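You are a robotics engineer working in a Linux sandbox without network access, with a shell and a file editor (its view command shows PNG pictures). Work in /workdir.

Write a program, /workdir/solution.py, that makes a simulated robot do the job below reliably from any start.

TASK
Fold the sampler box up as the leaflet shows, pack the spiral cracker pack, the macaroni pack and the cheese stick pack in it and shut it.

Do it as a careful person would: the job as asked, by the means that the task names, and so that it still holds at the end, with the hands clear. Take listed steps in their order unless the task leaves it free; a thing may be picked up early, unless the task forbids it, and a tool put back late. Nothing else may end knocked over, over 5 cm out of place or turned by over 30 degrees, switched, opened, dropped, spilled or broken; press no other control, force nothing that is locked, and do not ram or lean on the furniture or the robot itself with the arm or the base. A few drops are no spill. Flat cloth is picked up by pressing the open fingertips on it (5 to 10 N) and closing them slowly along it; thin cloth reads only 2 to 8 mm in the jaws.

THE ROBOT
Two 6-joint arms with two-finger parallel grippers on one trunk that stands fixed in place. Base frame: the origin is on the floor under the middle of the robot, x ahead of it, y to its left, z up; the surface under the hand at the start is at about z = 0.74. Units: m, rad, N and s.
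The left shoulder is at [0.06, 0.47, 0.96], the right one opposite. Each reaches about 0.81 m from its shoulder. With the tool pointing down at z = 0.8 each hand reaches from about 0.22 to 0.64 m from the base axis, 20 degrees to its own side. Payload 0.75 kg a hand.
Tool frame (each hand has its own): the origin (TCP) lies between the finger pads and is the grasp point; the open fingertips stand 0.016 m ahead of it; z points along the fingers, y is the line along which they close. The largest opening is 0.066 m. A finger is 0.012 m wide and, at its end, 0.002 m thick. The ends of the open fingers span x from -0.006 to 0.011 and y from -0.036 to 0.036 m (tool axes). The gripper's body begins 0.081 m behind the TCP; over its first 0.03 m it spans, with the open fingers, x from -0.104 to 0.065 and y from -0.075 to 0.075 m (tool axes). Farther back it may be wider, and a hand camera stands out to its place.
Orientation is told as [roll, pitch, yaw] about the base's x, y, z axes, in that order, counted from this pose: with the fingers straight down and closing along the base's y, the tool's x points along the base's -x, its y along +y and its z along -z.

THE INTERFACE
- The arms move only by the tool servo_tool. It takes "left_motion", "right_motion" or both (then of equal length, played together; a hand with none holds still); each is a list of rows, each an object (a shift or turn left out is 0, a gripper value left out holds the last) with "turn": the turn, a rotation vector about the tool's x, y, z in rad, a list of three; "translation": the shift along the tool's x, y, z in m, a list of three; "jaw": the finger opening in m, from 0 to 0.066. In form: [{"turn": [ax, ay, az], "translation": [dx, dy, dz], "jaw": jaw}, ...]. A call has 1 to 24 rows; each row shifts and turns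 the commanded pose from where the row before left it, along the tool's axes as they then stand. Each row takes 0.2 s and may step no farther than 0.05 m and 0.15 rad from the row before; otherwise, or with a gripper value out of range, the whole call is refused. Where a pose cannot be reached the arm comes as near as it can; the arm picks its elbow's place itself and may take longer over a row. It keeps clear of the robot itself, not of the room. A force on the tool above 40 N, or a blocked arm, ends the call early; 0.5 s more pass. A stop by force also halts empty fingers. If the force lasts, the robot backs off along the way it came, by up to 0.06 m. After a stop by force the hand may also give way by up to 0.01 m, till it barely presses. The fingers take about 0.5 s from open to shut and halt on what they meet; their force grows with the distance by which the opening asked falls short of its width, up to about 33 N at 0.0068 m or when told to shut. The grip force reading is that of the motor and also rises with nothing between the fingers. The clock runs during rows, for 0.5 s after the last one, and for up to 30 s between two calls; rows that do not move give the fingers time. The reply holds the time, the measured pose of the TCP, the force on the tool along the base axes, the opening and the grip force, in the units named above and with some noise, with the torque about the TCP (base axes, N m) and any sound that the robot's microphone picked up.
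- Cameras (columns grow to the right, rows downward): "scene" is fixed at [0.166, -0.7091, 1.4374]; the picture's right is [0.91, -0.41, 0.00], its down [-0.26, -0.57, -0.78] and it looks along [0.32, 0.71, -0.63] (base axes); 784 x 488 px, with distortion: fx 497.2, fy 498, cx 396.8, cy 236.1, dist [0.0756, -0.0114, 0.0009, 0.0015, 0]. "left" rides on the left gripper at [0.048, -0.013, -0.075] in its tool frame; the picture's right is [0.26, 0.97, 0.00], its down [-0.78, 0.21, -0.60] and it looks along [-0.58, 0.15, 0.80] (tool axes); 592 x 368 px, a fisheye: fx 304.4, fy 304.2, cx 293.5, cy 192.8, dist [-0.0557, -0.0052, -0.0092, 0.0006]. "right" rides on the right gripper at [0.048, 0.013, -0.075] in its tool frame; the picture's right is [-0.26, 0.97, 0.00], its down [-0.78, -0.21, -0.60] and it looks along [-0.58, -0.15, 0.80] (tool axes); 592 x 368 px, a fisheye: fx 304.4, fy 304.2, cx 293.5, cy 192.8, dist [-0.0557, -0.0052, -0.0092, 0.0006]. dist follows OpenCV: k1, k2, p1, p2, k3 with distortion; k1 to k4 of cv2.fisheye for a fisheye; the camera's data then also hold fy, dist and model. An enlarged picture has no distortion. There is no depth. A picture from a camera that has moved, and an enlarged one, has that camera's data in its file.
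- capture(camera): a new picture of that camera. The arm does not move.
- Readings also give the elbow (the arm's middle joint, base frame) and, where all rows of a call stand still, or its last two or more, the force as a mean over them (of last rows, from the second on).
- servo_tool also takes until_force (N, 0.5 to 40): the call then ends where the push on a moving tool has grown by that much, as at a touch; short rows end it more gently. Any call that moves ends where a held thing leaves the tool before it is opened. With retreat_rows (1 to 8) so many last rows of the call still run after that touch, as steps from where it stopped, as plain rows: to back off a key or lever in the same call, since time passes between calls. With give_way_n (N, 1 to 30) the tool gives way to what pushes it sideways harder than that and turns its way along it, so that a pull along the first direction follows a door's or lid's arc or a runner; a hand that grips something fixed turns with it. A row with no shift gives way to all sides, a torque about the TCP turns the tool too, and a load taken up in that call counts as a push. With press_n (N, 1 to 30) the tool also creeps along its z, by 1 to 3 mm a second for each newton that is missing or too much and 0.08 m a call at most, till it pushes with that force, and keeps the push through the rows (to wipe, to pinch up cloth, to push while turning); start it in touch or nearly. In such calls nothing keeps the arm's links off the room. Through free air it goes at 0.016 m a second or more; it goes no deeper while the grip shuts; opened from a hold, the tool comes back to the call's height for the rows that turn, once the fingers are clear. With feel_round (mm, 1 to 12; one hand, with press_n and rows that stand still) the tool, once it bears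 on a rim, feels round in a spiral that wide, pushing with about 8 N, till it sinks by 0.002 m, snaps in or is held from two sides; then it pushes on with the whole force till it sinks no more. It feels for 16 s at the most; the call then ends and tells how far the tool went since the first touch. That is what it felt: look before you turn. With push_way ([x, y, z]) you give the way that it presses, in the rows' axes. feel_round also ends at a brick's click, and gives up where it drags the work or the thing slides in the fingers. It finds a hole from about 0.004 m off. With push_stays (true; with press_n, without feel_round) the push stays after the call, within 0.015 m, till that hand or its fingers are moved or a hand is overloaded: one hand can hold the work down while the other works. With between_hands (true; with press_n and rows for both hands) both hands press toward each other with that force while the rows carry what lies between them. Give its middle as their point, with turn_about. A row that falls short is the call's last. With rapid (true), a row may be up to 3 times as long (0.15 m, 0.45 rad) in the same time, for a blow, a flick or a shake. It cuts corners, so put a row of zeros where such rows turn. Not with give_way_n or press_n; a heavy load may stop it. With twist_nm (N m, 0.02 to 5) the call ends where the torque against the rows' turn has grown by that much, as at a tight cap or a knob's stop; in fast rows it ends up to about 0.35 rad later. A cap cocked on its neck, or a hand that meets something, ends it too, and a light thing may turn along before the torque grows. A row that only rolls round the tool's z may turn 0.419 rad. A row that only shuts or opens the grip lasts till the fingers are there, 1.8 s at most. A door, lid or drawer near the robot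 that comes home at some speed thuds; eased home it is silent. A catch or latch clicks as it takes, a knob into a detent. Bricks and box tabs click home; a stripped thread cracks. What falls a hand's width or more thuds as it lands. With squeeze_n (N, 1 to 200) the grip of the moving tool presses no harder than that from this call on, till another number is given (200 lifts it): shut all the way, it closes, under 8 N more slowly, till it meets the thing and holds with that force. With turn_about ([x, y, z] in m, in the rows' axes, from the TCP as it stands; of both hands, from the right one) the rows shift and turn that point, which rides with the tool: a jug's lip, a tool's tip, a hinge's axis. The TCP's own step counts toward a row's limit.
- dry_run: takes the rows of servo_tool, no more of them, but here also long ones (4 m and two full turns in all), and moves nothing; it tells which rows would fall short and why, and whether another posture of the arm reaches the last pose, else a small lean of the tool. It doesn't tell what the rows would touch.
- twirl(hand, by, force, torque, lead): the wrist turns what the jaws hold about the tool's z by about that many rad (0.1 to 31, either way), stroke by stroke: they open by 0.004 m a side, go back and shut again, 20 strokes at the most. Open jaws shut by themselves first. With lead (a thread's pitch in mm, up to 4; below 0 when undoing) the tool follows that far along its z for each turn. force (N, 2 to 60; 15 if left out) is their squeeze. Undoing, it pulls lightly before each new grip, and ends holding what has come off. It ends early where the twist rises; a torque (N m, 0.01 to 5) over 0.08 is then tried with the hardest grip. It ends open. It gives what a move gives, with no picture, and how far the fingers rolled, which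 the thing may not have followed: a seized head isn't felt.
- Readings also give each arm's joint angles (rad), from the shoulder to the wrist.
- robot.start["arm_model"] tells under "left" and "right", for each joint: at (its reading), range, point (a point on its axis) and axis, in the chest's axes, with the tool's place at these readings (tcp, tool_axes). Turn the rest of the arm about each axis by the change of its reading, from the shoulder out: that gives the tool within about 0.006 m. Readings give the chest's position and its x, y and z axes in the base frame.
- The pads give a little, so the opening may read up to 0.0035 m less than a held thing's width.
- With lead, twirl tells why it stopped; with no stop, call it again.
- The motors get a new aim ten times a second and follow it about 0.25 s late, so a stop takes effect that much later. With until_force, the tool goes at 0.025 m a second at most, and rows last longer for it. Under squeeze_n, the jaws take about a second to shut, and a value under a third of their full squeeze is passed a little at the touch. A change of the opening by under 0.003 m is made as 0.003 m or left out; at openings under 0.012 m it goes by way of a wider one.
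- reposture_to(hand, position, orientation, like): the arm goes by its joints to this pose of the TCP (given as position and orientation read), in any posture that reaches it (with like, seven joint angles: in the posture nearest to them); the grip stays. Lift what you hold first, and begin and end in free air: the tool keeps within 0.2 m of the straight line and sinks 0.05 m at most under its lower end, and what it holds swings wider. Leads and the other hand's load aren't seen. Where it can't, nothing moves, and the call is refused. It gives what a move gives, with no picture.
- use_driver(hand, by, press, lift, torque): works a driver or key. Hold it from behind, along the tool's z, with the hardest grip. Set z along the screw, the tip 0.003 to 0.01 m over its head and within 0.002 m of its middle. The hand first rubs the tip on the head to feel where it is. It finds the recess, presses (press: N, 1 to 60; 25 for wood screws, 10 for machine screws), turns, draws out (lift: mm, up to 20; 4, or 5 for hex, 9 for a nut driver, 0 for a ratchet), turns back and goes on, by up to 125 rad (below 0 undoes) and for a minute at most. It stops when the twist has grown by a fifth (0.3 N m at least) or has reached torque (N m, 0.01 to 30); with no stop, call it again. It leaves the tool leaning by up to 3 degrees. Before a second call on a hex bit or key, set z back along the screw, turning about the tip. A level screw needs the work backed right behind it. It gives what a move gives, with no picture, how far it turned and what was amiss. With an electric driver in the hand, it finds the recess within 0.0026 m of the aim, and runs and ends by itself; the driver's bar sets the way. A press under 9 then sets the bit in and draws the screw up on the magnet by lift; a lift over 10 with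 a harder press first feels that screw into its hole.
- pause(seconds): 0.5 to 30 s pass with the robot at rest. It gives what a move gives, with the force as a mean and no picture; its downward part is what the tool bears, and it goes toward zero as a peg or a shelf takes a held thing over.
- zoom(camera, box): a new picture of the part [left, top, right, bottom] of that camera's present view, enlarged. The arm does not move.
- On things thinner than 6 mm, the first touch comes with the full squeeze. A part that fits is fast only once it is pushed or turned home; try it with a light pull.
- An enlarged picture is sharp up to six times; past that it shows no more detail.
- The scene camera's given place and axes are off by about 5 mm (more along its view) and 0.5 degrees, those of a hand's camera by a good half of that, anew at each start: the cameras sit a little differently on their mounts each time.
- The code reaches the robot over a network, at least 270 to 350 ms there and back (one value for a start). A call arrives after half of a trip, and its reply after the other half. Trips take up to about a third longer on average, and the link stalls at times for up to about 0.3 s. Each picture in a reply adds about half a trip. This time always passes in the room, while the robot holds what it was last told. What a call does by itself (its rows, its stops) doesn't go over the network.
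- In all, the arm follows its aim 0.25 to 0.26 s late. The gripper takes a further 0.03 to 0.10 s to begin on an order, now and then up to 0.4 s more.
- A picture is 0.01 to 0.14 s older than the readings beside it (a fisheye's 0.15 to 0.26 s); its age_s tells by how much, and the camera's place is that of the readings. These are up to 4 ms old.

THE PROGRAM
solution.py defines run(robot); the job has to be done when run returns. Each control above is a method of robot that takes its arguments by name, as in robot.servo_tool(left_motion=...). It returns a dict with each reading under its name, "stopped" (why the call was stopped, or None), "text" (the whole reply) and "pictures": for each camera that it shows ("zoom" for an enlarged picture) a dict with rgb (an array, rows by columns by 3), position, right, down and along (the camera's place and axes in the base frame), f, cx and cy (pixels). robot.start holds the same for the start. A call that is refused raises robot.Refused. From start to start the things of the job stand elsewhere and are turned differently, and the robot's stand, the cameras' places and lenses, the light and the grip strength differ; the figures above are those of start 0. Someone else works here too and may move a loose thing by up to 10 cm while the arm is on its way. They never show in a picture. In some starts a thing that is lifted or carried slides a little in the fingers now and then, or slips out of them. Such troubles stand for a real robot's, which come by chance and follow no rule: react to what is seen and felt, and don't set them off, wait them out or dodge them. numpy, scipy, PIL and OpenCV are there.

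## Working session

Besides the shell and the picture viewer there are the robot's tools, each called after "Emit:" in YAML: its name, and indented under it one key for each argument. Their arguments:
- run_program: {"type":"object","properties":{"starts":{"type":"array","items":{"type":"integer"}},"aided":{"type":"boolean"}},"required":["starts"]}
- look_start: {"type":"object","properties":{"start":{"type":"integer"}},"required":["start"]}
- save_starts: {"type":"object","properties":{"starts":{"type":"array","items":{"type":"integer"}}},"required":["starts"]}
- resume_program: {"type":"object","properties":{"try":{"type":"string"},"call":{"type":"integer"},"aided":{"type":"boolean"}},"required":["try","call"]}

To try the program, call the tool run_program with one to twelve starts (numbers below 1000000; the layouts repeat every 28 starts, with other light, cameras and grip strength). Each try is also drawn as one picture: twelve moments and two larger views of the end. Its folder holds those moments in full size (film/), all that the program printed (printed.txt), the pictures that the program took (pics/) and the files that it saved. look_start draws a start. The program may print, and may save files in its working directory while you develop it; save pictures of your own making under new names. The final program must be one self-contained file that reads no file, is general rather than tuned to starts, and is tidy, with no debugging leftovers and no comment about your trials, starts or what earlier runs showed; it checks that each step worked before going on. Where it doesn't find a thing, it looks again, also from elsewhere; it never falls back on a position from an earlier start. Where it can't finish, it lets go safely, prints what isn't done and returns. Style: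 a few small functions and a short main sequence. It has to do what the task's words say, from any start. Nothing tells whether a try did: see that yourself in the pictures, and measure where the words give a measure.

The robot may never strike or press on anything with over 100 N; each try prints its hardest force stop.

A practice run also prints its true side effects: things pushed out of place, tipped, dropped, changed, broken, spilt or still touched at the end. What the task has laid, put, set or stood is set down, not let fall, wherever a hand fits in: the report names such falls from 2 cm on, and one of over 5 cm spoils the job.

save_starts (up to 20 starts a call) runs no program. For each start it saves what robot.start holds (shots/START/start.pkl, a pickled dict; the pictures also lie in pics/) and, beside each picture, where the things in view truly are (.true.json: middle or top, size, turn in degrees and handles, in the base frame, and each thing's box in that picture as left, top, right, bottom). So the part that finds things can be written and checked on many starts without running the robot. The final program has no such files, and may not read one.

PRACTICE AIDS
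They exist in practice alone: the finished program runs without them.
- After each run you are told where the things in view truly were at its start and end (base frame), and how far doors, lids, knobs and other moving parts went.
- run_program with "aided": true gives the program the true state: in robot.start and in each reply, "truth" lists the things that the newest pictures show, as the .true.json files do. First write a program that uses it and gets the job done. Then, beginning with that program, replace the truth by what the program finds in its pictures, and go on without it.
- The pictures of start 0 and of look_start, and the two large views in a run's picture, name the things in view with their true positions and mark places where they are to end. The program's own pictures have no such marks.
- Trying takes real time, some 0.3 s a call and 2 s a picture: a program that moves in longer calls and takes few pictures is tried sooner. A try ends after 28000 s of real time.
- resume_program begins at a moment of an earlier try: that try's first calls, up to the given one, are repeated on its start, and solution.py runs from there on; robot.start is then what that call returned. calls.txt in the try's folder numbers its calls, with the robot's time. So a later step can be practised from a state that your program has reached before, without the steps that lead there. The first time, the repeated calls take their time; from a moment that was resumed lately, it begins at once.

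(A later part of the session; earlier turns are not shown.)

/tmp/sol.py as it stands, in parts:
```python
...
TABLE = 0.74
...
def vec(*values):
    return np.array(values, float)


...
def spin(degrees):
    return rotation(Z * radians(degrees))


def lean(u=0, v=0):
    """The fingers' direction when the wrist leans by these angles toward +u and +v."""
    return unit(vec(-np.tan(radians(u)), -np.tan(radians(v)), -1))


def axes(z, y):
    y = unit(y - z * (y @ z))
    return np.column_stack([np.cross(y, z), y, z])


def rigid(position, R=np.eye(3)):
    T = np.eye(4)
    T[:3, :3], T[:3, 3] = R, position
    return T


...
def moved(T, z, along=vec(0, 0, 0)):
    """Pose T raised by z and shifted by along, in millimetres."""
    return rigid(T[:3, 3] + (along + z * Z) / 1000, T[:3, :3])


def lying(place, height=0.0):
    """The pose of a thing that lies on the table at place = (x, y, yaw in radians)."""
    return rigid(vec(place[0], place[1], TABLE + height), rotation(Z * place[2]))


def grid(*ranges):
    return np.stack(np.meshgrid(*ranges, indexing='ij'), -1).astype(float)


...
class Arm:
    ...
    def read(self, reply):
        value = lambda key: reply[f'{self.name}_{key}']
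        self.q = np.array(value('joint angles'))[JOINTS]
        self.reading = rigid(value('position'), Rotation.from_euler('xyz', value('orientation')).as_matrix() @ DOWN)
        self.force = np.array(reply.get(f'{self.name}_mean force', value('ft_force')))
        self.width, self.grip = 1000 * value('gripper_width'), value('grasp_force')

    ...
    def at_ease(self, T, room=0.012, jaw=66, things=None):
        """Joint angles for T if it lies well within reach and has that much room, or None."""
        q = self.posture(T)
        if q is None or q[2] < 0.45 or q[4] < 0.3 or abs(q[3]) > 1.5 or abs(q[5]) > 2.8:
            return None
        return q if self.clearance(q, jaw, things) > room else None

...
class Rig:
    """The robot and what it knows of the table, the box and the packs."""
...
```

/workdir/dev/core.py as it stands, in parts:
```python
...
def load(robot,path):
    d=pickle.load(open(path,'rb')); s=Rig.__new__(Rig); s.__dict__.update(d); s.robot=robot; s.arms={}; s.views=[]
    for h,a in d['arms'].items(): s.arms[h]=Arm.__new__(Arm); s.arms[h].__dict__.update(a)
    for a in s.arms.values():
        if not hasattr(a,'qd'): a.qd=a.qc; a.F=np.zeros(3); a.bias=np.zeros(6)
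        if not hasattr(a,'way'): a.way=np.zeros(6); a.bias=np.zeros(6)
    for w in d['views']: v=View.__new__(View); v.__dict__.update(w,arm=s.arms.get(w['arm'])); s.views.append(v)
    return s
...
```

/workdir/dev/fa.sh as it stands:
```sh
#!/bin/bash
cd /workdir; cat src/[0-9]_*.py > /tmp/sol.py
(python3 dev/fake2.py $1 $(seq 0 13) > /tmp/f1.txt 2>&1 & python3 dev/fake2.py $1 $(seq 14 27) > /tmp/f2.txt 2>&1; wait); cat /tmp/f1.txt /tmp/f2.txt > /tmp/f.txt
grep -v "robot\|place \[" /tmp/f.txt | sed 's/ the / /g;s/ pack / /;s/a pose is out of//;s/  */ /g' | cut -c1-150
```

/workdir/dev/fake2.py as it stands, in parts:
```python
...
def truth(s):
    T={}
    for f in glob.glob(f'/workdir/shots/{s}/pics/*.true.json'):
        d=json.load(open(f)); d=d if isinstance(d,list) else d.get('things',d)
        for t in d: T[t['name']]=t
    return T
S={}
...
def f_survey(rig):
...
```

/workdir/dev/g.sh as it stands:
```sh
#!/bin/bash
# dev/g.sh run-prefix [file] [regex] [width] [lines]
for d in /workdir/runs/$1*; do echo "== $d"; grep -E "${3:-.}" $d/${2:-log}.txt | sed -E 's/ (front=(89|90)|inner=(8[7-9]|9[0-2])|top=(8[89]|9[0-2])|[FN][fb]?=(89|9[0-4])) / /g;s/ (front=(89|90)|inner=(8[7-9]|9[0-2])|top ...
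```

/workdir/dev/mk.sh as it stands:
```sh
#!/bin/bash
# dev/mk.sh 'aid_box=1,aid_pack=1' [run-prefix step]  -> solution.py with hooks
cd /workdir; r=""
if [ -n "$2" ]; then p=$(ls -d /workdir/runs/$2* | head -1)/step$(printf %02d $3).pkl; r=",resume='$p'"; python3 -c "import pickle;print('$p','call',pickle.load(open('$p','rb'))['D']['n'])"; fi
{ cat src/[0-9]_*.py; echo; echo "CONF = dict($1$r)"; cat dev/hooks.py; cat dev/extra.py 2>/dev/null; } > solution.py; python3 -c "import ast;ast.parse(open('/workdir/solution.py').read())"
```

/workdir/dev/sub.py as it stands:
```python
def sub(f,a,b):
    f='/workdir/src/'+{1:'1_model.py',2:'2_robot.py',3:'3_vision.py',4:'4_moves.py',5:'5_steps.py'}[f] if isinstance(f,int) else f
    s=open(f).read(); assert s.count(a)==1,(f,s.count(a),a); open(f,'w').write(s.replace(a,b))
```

```bash
cd /workdir && python3 dev/fake2.py -v 22 2>&1 | cut -c1-150 | head -20; cat > /tmp/d.py <<'E'
import sys; sys.argv=['x']; exec(open('/workdir/dev/fake2.py').read())
for s in (24,25):
    class R: start=pickle.load(open(f'/workdir/shots/{s}/start.pkl','rb'))
    t=truth(s); S.update(s=s,truth=t,t=0,calls=0,pics=0,moved=set(),packs={},step=''); rig=Rig(R); f_survey(rig); print(rig.edge,rig.leaflet,rig.place)
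    for arm in rig.arms:
        for v in (-250,-200,-160,-110) if arm.side<0 else (160,110,40):
            o=[]
            for u in (0,50,-50):
                grip = rigid(vec(u, v, 3.5) / 1000, axes(lean(0, 15 * arm.side), -U * arm.side))
                o.append(''.join('+' if (T@grip)[0,3]>rig.edge+.03 and arm.at_ease(moved(T@grip,z),.02,0) is not None else '-' for T in (rig.box,lying((.36,.034,0))) for z in (0,70)))
            print(arm.name,v,o)
E
python3 /tmp/d.py
```

```text
START 22
    find the blank |  l[ 0.21 -0.36  2.09  0.    1.42  0.21] r[ 0.2  -0.36  2.09  0.    1.42  0.2 ]
    find the packs | travel:382<look<find_pack l[0.08 0.27 1.72 0.43 1.13 0.61]
    find the packs | travel:382<look<find_pack l[0.08 0.27 1.72 0.43 1.13 0.61]
    find the packs | travel:382<park<find_pack l[ 0.21 -0.36  2.09  0.    1.42  0.2 ]
    find the packs | travel:382<look<find_pack r[0.08 0.27 1.72 0.43 1.13 0.61]
    find the packs | travel:382<park<find_pack r[ 0.2  -0.36  2.09  0.    1.42  0.2 ]
    find the packs | travel:382<look<find_pack l[0.61 0.55 1.27 0.34 1.09 1.19]
    find the packs | travel:382<park<find_pack l[ 0.21 -0.36  2.09  0.    1.42  0.2 ]
    find the packs | travel:382<look<find_pack r[0.61 0.55 1.27 0.34 1.09 1.19]
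    find the packs | travel:382<park<find_pack r[ 0.2  -0.36  2.09  0.    1.42  0.2 ]
    find the packs | travel:382<look<find_pack l[-0.46  0.27  1.78  0.6   1.15  0.51]
    find the packs | travel:382<park<find_pack l[ 0.21 -0.36  2.09  0.    1.42  0.2 ]
    find the packs | travel:382<look<find_pack r[-0.46  0.27  1.78  0.6   1.15  0.51]
  TROUBLE find the packs the cheese stick pack cannot be found find_packs:1289<<module>:90
  robot 45s calls 13 pics 7 cpu 1s
0.205 (0.545, np.float64(-0.291), np.float64(0.129)) [ 0.348       0.019      -0.59341195]
left 160 ['++++', '--++', '++++']
left 110 ['++++', '++++', '++++']
left 40 ['++++', '++++', '++++']
right -250 ['--++', '--++', '--++']
right -200 ['--++', '--++', '--++']
right -160 ['--++', '--++', '--++']
right -110 ['--++', '--++', '--++']
0.255 (0.595, np.float64(-0.33199999999999996), np.float64(0.088)) [ 0.401      -0.022      -0.62831853]
left 160 ['++++', '--++', '++++']
left 110 ['++++', '--++', '++++']
left 40 ['++++', '--++', '++++']
right -250 ['--++', '-+++', '--++']
right -200 ['--++', '--++', '--++']
right -160 ['--++', '--++', '--++']
right -110 ['--++', '--++', '--++']
```

```bash
cd /workdir && python3 - <<'E'
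import sys,re; sys.path.insert(0,'dev')
from sub import sub
sub(4,'''    for v, u in grid(rows, (0, 50, -50)).reshape(-1, 2):
        grip = rigid(vec(u, v, 3.5) / 1000, axes(lean(0, 15 * arm.side), -U * arm.side))
''','''    for roll, v, u in grid((0, 40, -40), rows, (0, 50, -50)).reshape(-1, 3):
        grip = rigid(vec(u, v, 3.5) / 1000, spin(roll) @ axes(lean(0, 15 * arm.side), -U * arm.side))
''')
sub(4,'''    spots = [rig.packs[name][:3, 3]] if name in rig.packs else []
    spots += [vec(rig.edge + 0.22, y, TABLE) for y in sorted((0.35, -0.35, 0.1, -0.1, 0.55, -0.55),
                                                             key=lambda y: abs(y - spots[0][1]) if spots else 0)]
''','''    spots = [vec(rig.edge + x, y * side, TABLE) for y in (0.35, 0.12, 0.55) for x in (0.24, 0.1) for side in (1, -1)]
    if name in rig.packs:
        last = rig.packs[name][:3, 3]
        spots = [last] + sorted(spots, key=lambda spot: norm(spot - last))
''')
sub(4,"spot + vec(-0.08, 0, 0.27), spot)","spot + vec(-0.05, 0, 0.28), spot)")
E
dev/fa.sh cal | grep -v "lplat=0.007\|lroom=0.012\|llim=0.0[56]" | tr '\n' ';' | sed 's/START /\n/g' | grep ";."
```

```text
1; put macaroni in | carry:1188<set_aside<put_in lroom=-0.003; put macaroni in | travel:382<carry<set_aside lroom=0.005;
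4; fold far side up | drag:1017<bring_box<make_room rlim=0.05; put spiral cracker in | carry:1188<set_aside<put_in lroom=0.002;
13; put spiral cracker in | carry:1188<set_aside<put_in lroom=0.01;
16; find blank | travel:382 rlim=0.064;
21; find blank | travel:382 rlim=0.065 rplat=-0.002;
22; fold far side up | drag:1017<bring_box<make_room rlim=0.052;
24; find blank | travel:382 rlim=0.05;
27; put macaroni in | carry:1188<set_aside<put_in lroom=-0.016; put macaroni in | travel:382<carry<set_aside lroom=-0.004;
```

```bash
cd /workdir && dev/mk.sh 'aid_box=0,aid_pack=0'
```

```text
(no output)
```

Emit:
run_program:
  starts: [1,24,27,11]
  aided: true

```text
start 1: the program ran to its end; ended at 1462 s after 668 calls; force stops 0; side effects: none; picture: runs/062_start1/film.png
truly, at the start (base frame, m): sampler box middle [0.476, 0.129, 0.741], turned 164.0 degrees; spiral cracker pack middle [0.59, 0.436, 0.754], turned -41.0 degrees; sampler box inside top [0.476, 0.127, 0.743], turned 164.0 degrees; macaroni pack middle [0.681, 0.303, 0.754], turned 14.0 degrees; cheese stick pack middle [0.41, -0.349, 0.754], turned 105.0 degrees; sampler box right lid wing middle [0.321, -0.048, 0.741], turned to 0.0 degrees (shut 90.0, open 0.0); sampler box right back ear middle [0.34, 0.056, 0.741], turned to 0.0 degrees (shut 90.0, open 0.0); sampler box lid middle [0.42, -0.073, 0.741], turned to 0.0 degrees (shut 90.0, open 0.0); sampler box back wall middle [0.447, 0.026, 0.741], turned to -0.0 degrees (shut 90.0, open 0.0); sampler box lid flap middle [0.393, -0.167, 0.741], turned to 0.0 degrees (shut 90.0, open 0.0); sampler box left lid wing middle [0.517, -0.103, 0.741], turned to 0.0 degrees (shut 90.0, open 0.0); sampler box right side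 middle [0.368, 0.159, 0.741], turned to 0.0 degrees (shut 90.0, open 0.0); sampler box right front ear middle [0.397, 0.263, 0.741], turned to -0.0 degrees (shut 90.0, open 0.0); sampler box left back ear middle [0.555, -0.004, 0.741], turned to 0.0 degrees (shut 90.0, open 0.0); sampler box inner wall middle [0.521, 0.287, 0.741], turned to -0.0 degrees (shut 90.0, open 0.0); sampler box wall top middle [0.513, 0.26, 0.741], turned to -0.0 degrees (shut 90.0, open 0.0)
truly, at the end (base frame, m): sampler box middle [0.406, 0.373, 0.763], turned -180.0 degrees; macaroni pack middle [0.376, 0.392, 0.787], turned 0.0 degrees; sampler box leaflet middle [0.698, -0.043, 0.89], turned -90.0 degrees; sampler box lid flap middle [0.415, 0.077, 0.795], turned to 56.5 degrees (shut 90.0, open 0.0); sampler box left lid wing middle [0.492, 0.162, 0.772], turned to 92.6 degrees (shut 90.0, open 0.0); sampler box lid middle [0.409, 0.164, 0.773], turned to -2.0 degrees (shut 90.0, open 0.0); sampler box right lid wing middle [0.335, 0.162, 0.813], turned to 92.0 degrees (shut 90.0, open 0.0); sampler box back wall middle [0.407, 0.266, 0.766], turned to 5.7 degrees (shut 90.0, open 0.0); sampler box left back ear middle [0.468, 0.297, 0.773], turned to 94.4 degrees (shut 90.0, open 0.0); sampler box right back ear middle [0.357, 0.295, 0.803], turned to 91.4 degrees (shut 90.0, open 0.0)
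truly, parts that move: sampler box right lid wing turns from 90 (shut) to 0 (open) degrees: 0 at the start, 0 to 172 on the way, 92 at the end; sampler box right back ear turns from 90 (shut) to 0 (open) degrees: 0 at the start, -75.6 to 155.1 on the way, 91.4 at the end; sampler box lid turns from 90 (shut) to 0 (open) degrees: 0 at the start, -2 to 2.8 on the way, -2 at the end; sampler box back wall turns from 90 (shut) to 0 (open) degrees: -0 at the start, -3.7 to 81.9 on the way, 5.7 at the end; sampler box lid flap turns from 90 (shut) to 0 (open) degrees: 0 at the start, 0 to 99.2 on the way, 56.5 at the end; sampler box left lid wing turns from 90 (shut) to 0 (open) degrees: 0 at the start, 0 to 172 on the way, 92.6 at the end; sampler box right side turns from 90 (shut) to 0 (open) degrees: 0 at the start, 0 to 160 on the way, 89.9 at the end; sampler box right front ear turns from 90 (shut) to 0 (open) degrees: -0 at the start, -75.6 to 157.6 on the way, 89.6 at the end
stopped the box cannot be made out

start 24: the program ran to its end; ended at 1447 s after 671 calls; force stops 0; side effects: none; picture: runs/062_start24/film.png
truly, at the start (base frame, m): sampler box middle [0.348, 0.019, 0.741], turned 146.0 degrees; spiral cracker pack middle [0.552, 0.273, 0.754], turned -86.0 degrees; sampler box inside top [0.347, 0.018, 0.743], turned 146.0 degrees; macaroni pack middle [0.387, 0.375, 0.754], turned 78.0 degrees; cheese stick pack middle [0.292, -0.408, 0.754], turned 4.0 degrees; sampler box inner wall middle [0.44, 0.156, 0.741], turned to -0.0 degrees (shut 90.0, open 0.0); sampler box wall top middle [0.424, 0.132, 0.741], turned to -0.0 degrees (shut 90.0, open 0.0); sampler box right front ear middle [0.315, 0.171, 0.741],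 turned to -0.0 degrees (shut 90.0, open 0.0); sampler box front wall middle [0.408, 0.108, 0.741], turned to -0.0 degrees (shut 90.0, open 0.0); sampler box back wall middle [0.289, -0.07, 0.741], turned to -0.0 degrees (shut 90.0, open 0.0); sampler box lid middle [0.232, -0.155, 0.741], turned to 0.0 degrees (shut 90.0, open 0.0); sampler box right back ear middle [0.196, -0.007, 0.741], turned to 0.0 degrees (shut 90.0, open 0.0); sampler box left back ear middle [0.382, -0.132, 0.741], turned to 0.0 degrees (shut 90.0, open 0.0); sampler box left front ear middle [0.501, 0.046, 0.741], turned to -0.0 degrees (shut 90.0, open 0.0); sampler box right lid wing middle [0.145, -0.101, 0.741], turned to 0.0 degrees (shut 90.0, open 0.0); sampler box left lid wing middle [0.314, -0.214, 0.741], turned to 0.0 degrees (shut 90.0, open 0.0)
truly, at the end (base frame, m): sampler box middle [0.394, 0.023, 0.741], turned 179.0 degrees; sampler box inside top [0.394, 0.021, 0.743], turned 179.0 degrees; sampler box right back ear middle [0.336, -0.055, 0.766], turned to 89.5 degrees (shut 90.0, open 0.0); sampler box back wall middle [0.393, -0.06, 0.767], turned to 87.5 degrees (shut 90.0, open 0.0); sampler box right lid wing middle [0.312, 0.02, 0.772], turned to 89.7 degrees (shut 90.0, open 0.0); sampler box lid middle [0.394, 0.016, 0.792], turned to 93.0 degrees (shut 90.0, open 0.0); sampler box right side middle [0.308, 0.024, 0.767], turned to 91.4 degrees (shut 90.0, open 0.0); sampler box leaflet middle [0.589, -0.09, 0.89], turned -92.0 degrees; sampler box wall top middle [0.395, 0.102, 0.792], turned to 91.3 degrees (shut 90.0, open 0.0); sampler box left side middle [0.48, 0.022, 0.767], turned to 91.5 degrees (shut 90.0, open 0.0); sampler box lid flap middle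 [0.395, 0.093, 0.77], turned to 86.7 degrees (shut 90.0, open 0.0); sampler box inner wall middle [0.395, 0.098, 0.767], turned to 87.9 degrees (shut 90.0, open 0.0); sampler box front wall middle [0.395, 0.105, 0.767], turned to 89.5 degrees (shut 90.0, open 0.0)
truly, parts that move: sampler box inner wall turns from 90 (shut) to 0 (open) degrees: -0 at the start, -0 to 131 on the way, 87.9 at the end; sampler box wall top turns from 90 (shut) to 0 (open) degrees: -0 at the start, -0.6 to 95 on the way, 91.3 at the end; sampler box right front ear turns from 90 (shut) to 0 (open) degrees: -0 at the start, -76.6 to 158.3 on the way, 89.6 at the end; sampler box front wall turns from 90 (shut) to 0 (open) degrees: -0 at the start, -5.9 to 90.7 on the way, 89.5 at the end; sampler box back wall turns from 90 (shut) to 0 (open) degrees: -0 at the start, -5.1 to 90.6 on the way, 87.5 at the end; sampler box lid turns from 90 (shut) to 0 (open) degrees: 0 at the start, -1.2 to 93 on the way, 93 at the end; sampler box right back ear turns from 90 (shut) to 0 (open) degrees: 0 at the start, -76.5 to 157.4 on the way, 89.5 at the end; sampler box left back ear turns from 90 (shut) to 0 (open) degrees: 0 at the start, -78.9 to 159.3 on the way, 89.5 at the end
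stopped the box cannot be made out

start 27: the program ran to its end; ended at 852 s after 382 calls; force stops 1, the hardest at 40 N; side effects: sampler on the floor; picture: runs/062_start27/film.png
truly, at the start (base frame, m): sampler box middle [0.477, -0.015, 0.741], turned -178.0 degrees; spiral cracker pack middle [0.449, 0.251, 0.754], turned 140.0 degrees; sampler box inside top [0.477, -0.016, 0.743], turned -178.0 degrees; macaroni pack middle [0.691, 0.204, 0.754], turned 102.0 degrees; cheese stick pack middle [0.573, -0.386, 0.754], turned -72.0 degrees; sampler box right back ear middle [0.368, -0.125, 0.741], turned to 0.0 degrees (shut 90.0, open 0.0); sampler box back wall middle [0.48, -0.122, 0.741], turned to -0.0 degrees (shut 90.0, open 0.0); sampler box right lid wing middle [0.382, -0.231, 0.741], turned to 0.0 degrees (shut 90.0, open 0.0); sampler box right side middle [0.365, -0.018, 0.741], turned to -0.0 degrees (shut 90.0, open 0.0); sampler box lid middle [0.484, -0.224, 0.741], turned to 0.0 degrees (shut 90.0, open 0.0); sampler box right front ear middle [0.361, 0.089, 0.741], turned to -0.0 degrees (shut 90.0, open 0.0); sampler box left back ear middle [0.592, -0.118, 0.741], turned to 0.0 degrees (shut 90.0, open 0.0); sampler box left lid wing middle [0.586, -0.224, 0.741], turned to 0.0 degrees (shut 90.0, open 0.0); sampler box lid flap middle [0.487, -0.321, 0.741], turned to 0.0 degrees (shut 90.0, open 0.0); sampler box left side middle [0.589, -0.011, 0.741], turned to 0.0 degrees (shut 90.0, open 0.0); sampler box inner wall middle [0.471, 0.15, 0.741], turned to -0.0 degrees (shut 90.0, open 0.0)
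truly, at the end (base frame, m): sampler box middle [0.366, 0.358, 0.002], turned -162.0 degrees; spiral cracker pack middle [0.432, 0.336, 0.754], turned 140.0 degrees; sampler box inside top [0.366, 0.356, 0.003], turned -162.0 degrees; macaroni pack middle [0.691, 0.204, 0.754], turned 102.0 degrees; cheese stick pack middle [0.573, -0.386, 0.754], turned -72.0 degrees; sampler box leaflet middle [0.745, -0.086, 0.89], turned -89.0 degrees
truly, parts that move: sampler box right back ear turns from 90 (shut) to 0 (open) degrees: 0 at the start, -74.3 to 157.9 on the way, 92.1 at the end; sampler box back wall turns from 90 (shut) to 0 (open) degrees: -0 at the start, -4.2 to 2 on the way, -1.8 at the end; sampler box right lid wing turns from 90 (shut) to 0 (open) degrees: 0 at the start, 0 to 0.2 on the way, 0.2 at the end; sampler box right side turns from 90 (shut) to 0 (open) degrees: -0 at the start, -0.1 to 159.6 on the way, 89.3 at the end; sampler box lid turns from 90 (shut) to 0 (open) degrees: 0 at the start, -1.3 to 3.3 on the way, -1.3 at the end; sampler box right front ear turns from 90 (shut) to 0 (open) degrees: -0 at the start, -74.3 to 157.4 on the way, 89.6 at the end; sampler box left back ear turns from 90 (shut) to 0 (open) degrees: 0 at the start, -78.8 to 156.9 on the way, 91.4 at the end; sampler box left lid wing turns from 90 (shut) to 0 (open) degrees: 0 at the start, 0 to 1.2 on the way, 0.9 at the end
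stopped the box cannot be made out

start 11: the program ran to its end; ended at 1388 s after 611 calls; force stops 2, the hardest at 40 N; side effects: none; picture: runs/062_start11/film.png
truly, at the start (base frame, m): sampler box middle [0.332, 0.138, 0.741], turned 166.0 degrees; spiral cracker pack middle [0.491, 0.38, 0.754], turned -154.0 degrees; sampler box inside top [0.331, 0.136, 0.743], turned 166.0 degrees; macaroni pack middle [0.349, 0.496, 0.754], turned -29.0 degrees; cheese stick pack middle [0.324, -0.259, 0.754], turned -139.0 degrees; sampler box back wall middle [0.305, 0.034, 0.741], turned to -0.0 degrees (shut 90.0, open 0.0); sampler box right back ear middle [0.197, 0.062, 0.741], turned to 0.0 degrees (shut 90.0, open 0.0); sampler box lid middle [0.28, -0.065, 0.741], turned to -0.0 degrees (shut 90.0, open 0.0); sampler box right lid wing middle [0.181, -0.043, 0.741], turned to 0.0 degrees (shut 90.0, open 0.0); sampler box left back ear middle [0.414, 0.006, 0.741], turned to 0.0 degrees (shut 90.0, open 0.0); sampler box right side middle [0.223, 0.165, 0.741], turned to -0.0 degrees (shut 90.0, open 0.0); sampler box left lid wing middle [0.378, -0.094, 0.741], turned to 0.0 degrees (shut 90.0, open 0.0); sampler box left side middle [0.441, 0.11, 0.741], turned to -0.0 degrees (shut 90.0, open 0.0); sampler box lid flap middle [0.256, -0.159, 0.741], turned to 0.0 degrees (shut 90.0, open 0.0); sampler box inner wall middle [0.373, 0.297, 0.741], turned to -0.0 degrees (shut 90.0, open 0.0); sampler box front wall middle [0.359, 0.242, 0.741], turned to -0.0 degrees (shut 90.0, open 0.0)
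truly, at the end (base frame, m): sampler box middle [0.4, 0.032, 0.741], turned 178.0 degrees; spiral cracker pack middle [0.491, 0.38, 0.754], turned -154.0 degrees; sampler box inside top [0.4, 0.031, 0.743], turned 178.0 degrees; macaroni pack middle [0.349, 0.496, 0.754], turned -29.0 degrees; cheese stick pack middle [0.326, -0.41, 0.754], turned -139.0 degrees; sampler box lid flap middle [0.39, -0.265, 0.76], turned to 55.9 degrees (shut 90.0, open 0.0); sampler box wall top middle [0.403, 0.111, 0.792], turned to 92.6 degrees (shut 90.0, open 0.0); sampler box front wall middle [0.403, 0.114, 0.767], turned to 89.5 degrees (shut 90.0, open 0.0); sampler box inner wall middle [0.403, 0.107, 0.767], turned to 86.6 degrees (shut 90.0, open 0.0); sampler box left lid wing middle [0.474, -0.183, 0.762], turned to 93.1 degrees (shut 90.0, open 0.0)
truly, parts that move: sampler box back wall turns from 90 (shut) to 0 (open) degrees: -0 at the start, -5.8 to 81.9 on the way, 0.5 at the end; sampler box right back ear turns from 90 (shut) to 0 (open) degrees: 0 at the start, -76.5 to 159.4 on the way, 94.3 at the end; sampler box lid turns from 90 (shut) to 0 (open) degrees: -0 at the start, -1.2 to 4.4 on the way, -0.3 at the end; sampler box right lid wing turns from 90 (shut) to 0 (open) degrees: 0 at the start, 0 to 172 on the way, 92.9 at the end; sampler box left back ear turns from 90 (shut) to 0 (open) degrees: 0 at the start, -77.2 to 156.7 on the way, 92.8 at the end; sampler box right side turns from 90 (shut) to 0 (open) degrees: -0 at the start, -0 to 160.3 on the way, 91.4 at the end; sampler box left lid wing turns from 90 (shut) to 0 (open) degrees: 0 at the start, 0 to 172 on the way, 93.1 at the end; sampler box left side turns from 90 (shut) to 0 (open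) degrees: -0 at the start, -0 to 160.6 on the way, 91.5 at the end
stopped there is no way to move the spiral cracker pack
```

```bash
cd /workdir; dev/g.sh 062 log 'TROUBLE|STOP|END|FAIL|!|gauge' 200 25
```

```text
== /workdir/runs/062_start1
 fit 623 inspect:842<locate FAIL m10 t0.091 err [669.3 -168.6 38.1] F=92?/92 N=91?/90 Ff=90?/- Nf=90?/- Fb=96?/94 Nb=92?/91 front=89?/- inner=90?/88 back=2?/6 Fw=93?/93 Nw=92?/92 flap=56?/56
 fit 623 inspect:846<locate FAIL m0 t0.000 err [450.3 -414.3 5.1] F=92?/92 N=91?/90 Ff=90?/- Nf=90?/- Fb=96?/94 Nb=92?/91 front=89?/- inner=90?/88 back=2?/6 Fw=93?/93 Nw=92?/92 flap=56?/56
 TROUBLE 623 box cannot be made out inspect:851<locate:858<drag:1015<bring_box:1035<raise_lid:1464 | Nb=91 back=6 lid=-2 Fw=93 Nw=92 flap=56
 fit 629 inspect:842<<module> FAIL m9 t0.001 err [443.7 -415.9 4.8] F=92?/92 N=91?/90 Ff=90?/90 Nf=90?/- Fb=96?/94 Nb=92?/91 front=89?/- inner=90?/- back=2?/6 Fw=93?/93 Nw=92?/92 flap=56?/56
 fit 640 inspect:842<<module> FAIL m18 t0.000 err [515.1 -550.8 13.3] F=84/92 Ff=90?/- Fb=96?/94 Nb=93?/91 front=90?/- inner=90?/- Fw=93?/93 flap=57?/56
 fit 640 inspect:846<<module> FAIL m0 t0.000 err [584.6 -536.1 19.8] F=84/92 Ff=90?/- Fb=96?/94 Nb=93?/91 front=90?/- inner=90?/- Fw=93?/93 flap=57?/56
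 fit 642 inspect:842<<module> FAIL m4 t0.021 err [588.1 -539.7 19.8] F=84?/92 N=114?/- Ff=90?/- Nf=33?/- Fb=96?/94 Nb=93?/91 front=90?/- inner=90?/- back=4?/6 Fw=93?/93 Nw=91?/92 flap=57?/56
 fit 642 inspect:846<<module> FAIL m7 t0.010 err [596.1 -535.7 19.8] F=84?/92 N=114?/- Ff=90?/- Nf=33?/- Fb=96?/94 Nb=93?/91 front=90?/- inner=90?/- back=4?/6 Fw=93?/93 Nw=91?/92 flap=57?/56
 fit 644 inspect:842<<module> FAIL m18 t0.007 err [607.2 -506.1 19.8] F=84?/92 N=114?/- Ff=90?/- Nf=33?/- Fb=96?/94 Nb=93?/91 front=90?/- inner=90?/- back=4?/6 Fw=93?/93 Nw=91?/92 flap=57?/56
 fit 644 inspect:846<<module> FAIL m0 t0.000 err [552.2 -532. 16.8] F=84?/92 N=114?/- Ff=90?/- Nf=33?/- Fb=96?/94 Nb=93?/91 front=90?/- inner=90?/- back=4?/6 Fw=93?/93 Nw=91?/92 flap=57?/56
 fit 646 inspect:842<<module> FAIL m7 t0.271 err [542.8 -558.3 16.8] F=84?/- N=114?/- Ff=90?/- Nf=33?/- Fb=96?/94 Nb=93?/91 front=90?/- inner=90?/- back=4?/6 Fw=93?/93 Nw=91?/92 flap=57?/56
 fit 646 inspect:846<<module> FAIL m0 t0.000 err [625.7 -506.8 22.8] F=84?/- N=114?/- Ff=90?/- Nf=33?/- Fb=96?/94 Nb=93?/91 front=90?/- inner=90?/- back=4?/6 Fw=93?/93 Nw=91?/92 flap=57?/56
 fit 651 inspect:842<<module> FAIL m0 t0.000 err [630.3 -493.7 22.8] F=84?/92 N=114?/- Ff=90?/- Nf=33?/- Fb=96?/94 Nb=93?/91 front=90?/- inner=90?/- back=4?/6 Fw=93?/93 Nw=91?/92 flap=57?/56
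 fit 651 inspect:846<<module> FAIL m0 t0.000 err [593.2 -530.1 19.8] F=84?/92 N=114?/- Ff=90?/- Nf=33?/- Fb=96?/94 Nb=93?/91 front=90?/- inner=90?/- back=4?/6 Fw=93?/93 Nw=91?/92 flap=57?/56
 fit 653 inspect:842<<module> FAIL m9 t0.021 err [588.6 -540.8 19.8] F=84?/92 N=114?/- Ff=90?/- Nf=33?/- Fb=96?/94 Nb=93?/91 front=90?/- inner=90?/- back=4?/6 Fw=93?/93 Nw=91?/92 flap=57?/56
 fit 653 inspect:846<<module> FAIL m6 t0.018 err [592.6 -532.8 19.8] F=84?/92 N=114?/- Ff=90?/- Nf=33?/- Fb=96?/94 Nb=93?/91 front=90?/- inner=90?/- back=4?/6 Fw=93?/93 Nw=91?/92 flap=57?/56
 fit 662 inspect:842<<module> FAIL m7 t0.000 err [550.5 -565.3 14.8] F=85/92 N=114?/- Ff=90?/- Fb=96?/94 Nb=93?/91 inner=90?/- back=67/6 Fw=89?/93 Nw=82/92 flap=57?/56
 fit 662 inspect:846<<module> FAIL m0 t0.000 err [562.5 -549.1 16.8] F=85/92 N=114?/- Ff=90?/- Fb=96?/94 Nb=93?/91 inner=90?/- back=67/6 Fw=89?/93 Nw=82/92 flap=57?/56
 fit 664 inspect:842<<module> FAIL m6 t0.007 err [570.3 -537.3 16.8] F=85?/92 N=114?/- Ff=90?/- Nf=33?/- Fb=96?/94 Nb=93?/91 front=-4?/- inner=90?/- back=67?/6 Fw=89?/93 Nw=82?/92 flap=57?/56
 fit 664 inspect:846<<module> FAIL m16 t0.110 err [652. -437.5 25.8] F=85?/92 N=114?/- Ff=90?/- Nf=33?/- Fb=96?/94 Nb=93?/91 front=-4?/- inner=90?/- back=67?/6 Fw=89?/93 Nw=82?/92 flap=57?/56
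 fit 666 inspect:842<<module> FAIL m21 t0.141 err [640.3 -438.1 25.8] F=85?/92 N=114?/- Ff=90?/- Nf=33?/- Fb=96?/94 Nb=93?/91 front=-4?/- inner=90?/- back=67?/6 Fw=89?/93 Nw=82?/92 flap=57?/56
 fit 666 inspect:846<<module> FAIL m0 t0.016 err [576.7 -504.3 19.8] F=85?/92 N=114?/- Ff=90?/- Nf=33?/- Fb=96?/94 Nb=93?/91 front=-4?/- inner=90?/- back=67?/6 Fw=89?/93 Nw=82?/92 flap=57?/56
 fit 668 inspect:842<<module> FAIL m0 t0.103 err [575.3 -525.5 19.8] F=85?/- N=114?/- Ff=90?/- Nf=33?/- Fb=96?/94 Nb=93?/91 front=-4?/- inner=90?/- back=67?/6 Fw=89?/93 Nw=82?/92 flap=57?/56
 fit 668 inspect:846<<module> FAIL m0 t0.001 err [651.8 -473.7 25.8] F=85?/- N=114?/- Ff=90?/- Nf=33?/- Fb=96?/94 Nb=93?/91 front=-4?/- inner=90?/- back=67?/6 Fw=89?/93 Nw=82?/92 flap=57?/56
STOPPED 668 box cannot be made out
== /workdir/runs/062_start11
 gauge [-1.4 0.2 0.1] edge 0.208 [-0.8 0.72] [0.542 -0.164 0.256]
 TROUBLE 97 stopped in row 4 (left hand): force on tool passed its limit at 40 N (the readings are from after stop); commanded pose is now measured one drag:1019<bring_box:1035<make_room:1043<fold_sid
 TROUBLE 113 stopped in row 5 (left hand): force on tool passed its limit at 40 N (the readings are from after stop); commanded pose is now measured one drag:1019<bring_box:1035<make_room:1043<fold_si
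 TROUBLE 500 there is no way to move spiral cracker pack set_aside:1227<put_in:1271 | top=93 Fw=93 flap=56
 TROUBLE 528 there is no way to move spiral cracker pack set_aside:1227<put_in:1271 | top=93 Fw=93 flap=56
 TROUBLE 566 there is no way to move spiral cracker pack set_aside:1227<put_in:1271 | top=93 Fw=93 flap=56
 TROUBLE 593 there is no way to move spiral cracker pack set_aside:1227<put_in:1271 | top=93 Fw=93 flap=56
 TROUBLE 611 there is no way to move spiral cracker pack set_aside:1227<put_in:1271 | top=93 Fw=93 flap=56
STOPPED 611 there is no way to move spiral cracker pack
== /workdir/runs/062_start24
 fit 636 inspect:842<<module> FAIL m0 t21.000 err [327.7 -512.2 4. ] F=90?/- N=92?/91 Ff=81?/90 Nf=87?/90 Fb=92?/- Nb=62?/90 front=88?/90 inner=90?/88 back=80?/88 lid=84?/93 Fw=93?/- Nw=93?/90 flap=33
 fit 636 inspect:846<<module> FAIL m0 t10.000 err [327.7 -512.2 4. ] F=90?/- N=92?/91 Ff=81?/90 Nf=87?/90 Fb=92?/- Nb=62?/90 front=88?/90 inner=90?/88 back=80?/88 lid=84?/93 Fw=93?/- Nw=93?/90 flap=33
 fit 637 inspect:842<<module> FAIL m0 t13.000 err [327.7 -512.2 4. ] F=90?/- N=92?/91 Ff=81?/90 Nf=87?/90 Fb=92?/- Nb=62?/90 front=88?/90 inner=90?/88 back=80?/88 lid=84?/93 Fw=93?/- Nw=93?/90 flap=33
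 fit 637 inspect:846<<module> FAIL m0 t3.000 err [327.7 -512.2 4. ] F=90?/- N=92?/91 Ff=81?/90 Nf=87?/90 Fb=92?/- Nb=62?/90 front=88?/90 inner=90?/88 back=80?/88 lid=84?/93 Fw=93?/- Nw=93?/90 flap=33?
 fit 641 inspect:842<<module> FAIL m0 t0.000 err [296.6 -508.4 4. ] F=90?/- N=92?/- Ff=81?/90 Nf=87?/90 Fb=92?/- Nb=62?/90 front=88?/90 inner=90?/88 back=80?/88 lid=84?/- Fw=93?/- Nw=93?/- flap=33?/87
 fit 641 inspect:846<<module> FAIL m19 t0.576 err [271.1 69.9 -17. ] F=90?/- N=92?/- Ff=81?/90 Nf=87?/90 Fb=92?/- Nb=62?/90 front=88?/90 inner=90?/88 back=80?/88 lid=84?/- Fw=93?/- Nw=93?/- flap=33?/8
 fit 643 inspect:842<<module> FAIL m20 t3.000 err [179.4 68.4 -16.9] F=90?/92 N=92?/91 Ff=81?/90 Nf=87?/90 Fb=92?/- Nb=62?/- front=88?/90 inner=90?/88 back=80?/- lid=84?/93 Fw=93?/92 Nw=93?/90 flap=33
 fit 643 inspect:846<<module> FAIL m78 t0.050 err [-58.7 -28.1 1.1] F=90?/92 N=92?/91 Ff=81?/90 Nf=87?/90 Fb=92?/- Nb=62?/- front=88?/90 inner=90?/88 back=80?/- lid=84?/93 Fw=93?/92 Nw=93?/90 flap=33?
 fit 645 inspect:842<<module> FAIL m138 t0.163 err [-55.9 -31.6 1.1] F=90?/92 N=92?/91 Ff=81?/90 Nf=87?/90 Fb=92?/- Nb=62?/- front=88?/90 inner=90?/88 back=80?/- lid=84?/93 Fw=93?/92 Nw=93?/90 flap=33
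 fit 645 inspect:846<<module> FAIL m0 t0.000 err [-124. -539.9 46.1] F=90?/92 N=92?/91 Ff=81?/90 Nf=87?/90 Fb=92?/- Nb=62?/- front=88?/90 inner=90?/88 back=80?/- lid=84?/93 Fw=93?/92 Nw=93?/90 flap=33
 fit 648 inspect:842<<module> FAIL m0 t30.722 err [369.3 -475.9 46. ] F=90?/92 N=92?/91 Ff=81?/- Nf=87?/90 Fb=92?/90 Nb=62?/90 front=88?/- inner=90?/- back=80?/88 lid=84?/93 Fw=93?/92 Nw=93?/90 flap=3
 fit 648 inspect:846<<module> FAIL m0 t0.166 err [-268.7 -378.6 1. ] F=90?/92 N=92?/91 Ff=81?/- Nf=87?/90 Fb=92?/90 Nb=62?/90 front=88?/- inner=90?/- back=80?/88 lid=84?/93 Fw=93?/92 Nw=93?/90 flap=33
 fit 657 inspect:842<<module> FAIL m79 t0.837 err [-277.4 -375.5 0.6] N=93?/91 Nf=87?/90 Fb=93?/90 Nb=63?/90 front=87?/- inner=90?/88 back=97/88 lid=83/93 Fw=92?/92 Nw=93?/90 flap=33?/87
 fit 657 inspect:846<<module> FAIL m75 t0.672 err [-269.7 -387.2 1.1] N=93?/91 Nf=87?/90 Fb=93?/90 Nb=63?/90 front=87?/- inner=90?/88 back=97/88 lid=83/93 Fw=92?/92 Nw=93?/90 flap=33?/87
 fit 659 inspect:842<<module> FAIL m114 t0.287 err [-269.6 -387.2 1.1] F=95?/- N=93?/91 Ff=-1?/- Nf=87?/90 Fb=93?/90 Nb=63?/90 front=87?/- inner=90?/88 back=97?/88 lid=83?/93 Fw=92?/92 Nw=93?/90 flap=
 fit 659 inspect:846<<module> FAIL m0 t27.000 err [23.1 -228.4 -49.9] F=95?/- N=93?/91 Ff=-1?/- Nf=87?/90 Fb=93?/90 Nb=63?/90 front=87?/- inner=90?/88 back=97?/88 lid=83?/93 Fw=92?/92 Nw=93?/90 flap=3
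 fit 664 inspect:842<<module> FAIL m0 t0.000 err [513.8 -774.1 -50. ] F=95?/- N=93?/- Ff=-1?/90 Nf=87?/90 Fb=93?/- Nb=63?/90 front=87?/90 inner=90?/88 back=97?/88 lid=83?/- Fw=92?/- Nw=93?/- flap=33?/
 fit 664 inspect:846<<module> FAIL m16 t0.471 err [279.3 70.5 -17. ] F=95?/- N=93?/- Ff=-1?/90 Nf=87?/90 Fb=93?/- Nb=63?/90 front=87?/90 inner=90?/88 back=97?/88 lid=83?/- Fw=92?/- Nw=93?/- flap=33?/8
 fit 666 inspect:842<<module> FAIL m24 t2.945 err [187.2 65.3 -16.9] F=95?/92 N=93?/- Ff=-1?/90 Nf=87?/90 Fb=93?/- Nb=63?/- front=87?/90 inner=90?/88 back=97?/- lid=83?/93 Fw=92?/92 Nw=93?/90 flap=33?
 fit 666 inspect:846<<module> FAIL m71 t0.050 err [-31.8 -44.9 -1.9] F=95?/92 N=93?/- Ff=-1?/90 Nf=87?/90 Fb=93?/- Nb=63?/- front=87?/90 inner=90?/88 back=97?/- lid=83?/93 Fw=92?/92 Nw=93?/90 flap=33?
 fit 668 inspect:842<<module> FAIL m176 t0.064 err [-37.3 -38.5 -1.9] F=95?/92 N=93?/91 Ff=-1?/90 Nf=87?/90 Fb=93?/- Nb=63?/- front=87?/90 inner=90?/88 back=97?/- lid=83?/93 Fw=92?/92 Nw=93?/90 flap=3
 fit 668 inspect:846<<module> FAIL m0 t0.000 err [-117.8 -519.9 46.1] F=95?/92 N=93?/91 Ff=-1?/90 Nf=87?/90 Fb=93?/- Nb=63?/- front=87?/90 inner=90?/88 back=97?/- lid=83?/93 Fw=92?/92 Nw=93?/90 flap=3
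 fit 671 inspect:842<<module> FAIL m0 t33.491 err [373. -472. 46.] F=95?/92 N=93?/91 Ff=-1?/- Nf=87?/90 Fb=93?/90 Nb=63?/90 front=87?/- inner=90?/- back=97?/88 lid=83?/93 Fw=92?/92 Nw=93?/90 flap=33?/
 fit 671 inspect:846<<module> FAIL m0 t426.000 err [130.2 -328.8 -8. ] F=95?/92 N=93?/91 Ff=-1?/- Nf=87?/90 Fb=93?/90 Nb=63?/90 front=87?/- inner=90?/- back=97?/88 lid=83?/93 Fw=92?/92 Nw=93?/90 flap=
STOPPED 671 box cannot be made out
== /workdir/runs/062_start27
 gauge [5.6 -0.2 0.1] edge 0.36 [-0.8 0.57] [0.716 -0.272 0.12 ]
 TROUBLE 303 front wall stands at 97 degrees check:866<roll_front_over:1417 | Nf=90 top=84 inner=95
 TROUBLE 350 stopped in row 3 (left hand): force on tool passed its limit at 40 N (the readings are from after stop); commanded pose is now measured one press_tabs_home:1370<<genexpr>:1410<roll_front_
 ! 357 lift:948<park time_s: 791.2 left_position: [0.294, 0.4269, 1.0148] left_orientation: [0.04, -0.002, -0.063] left_ft_force: [3.1, -0.9, : thud stops so far: 1, ha
 ! 358 travel:382<park time_s: 796.6 left_position: [0.2936, 0.4272, 1.0145] left_orientation: [0.04, -0.002, -0.063] left_ft_force: [2.4, -1.8 : thud stops so far: 1, ha
 fit 360 inspect:842<<module> FAIL m0 t17.943 err [-148. -303. -27.7] Nb=66?/- front=50?/- top=34?/- inner=75?/-
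 fit 360 inspect:846<<module> FAIL m0 t0.000 err [511.9 -469.2 20.9] Nb=66?/- front=50?/- top=34?/- inner=75?/-
 fit 362 inspect:842<<module> FAIL m31 t0.784 err [532.3 -331. 20.9] F=89?/- N=92?/- Ff=91?/- Nf=90?/- Fb=92?/- Nb=66?/- front=50?/- top=34?/- inner=75?/-
 fit 362 inspect:846<<module> FAIL m9 t0.102 err [519.9 -475.7 14.9] F=89?/- N=92?/- Ff=91?/- Nf=90?/- Fb=92?/- Nb=66?/- front=50?/- top=34?/- inner=75?/-
 fit 364 inspect:842<<module> FAIL m9 t0.130 err [544.3 -440.7 14.9] F=89?/- N=92?/- Ff=91?/- Nf=90?/- Fb=92?/- Nb=66?/- front=50?/- top=34?/- inner=75?/-
 TROUBLE 365 a pose is out of right arm's reach travel:372<hold:981<roll_front_over:1382 | 
 TROUBLE 373 a pose is out of right arm's reach travel:372<hold:981<roll_front_over:1382 | 
STOPPED 382 box cannot be made out
```

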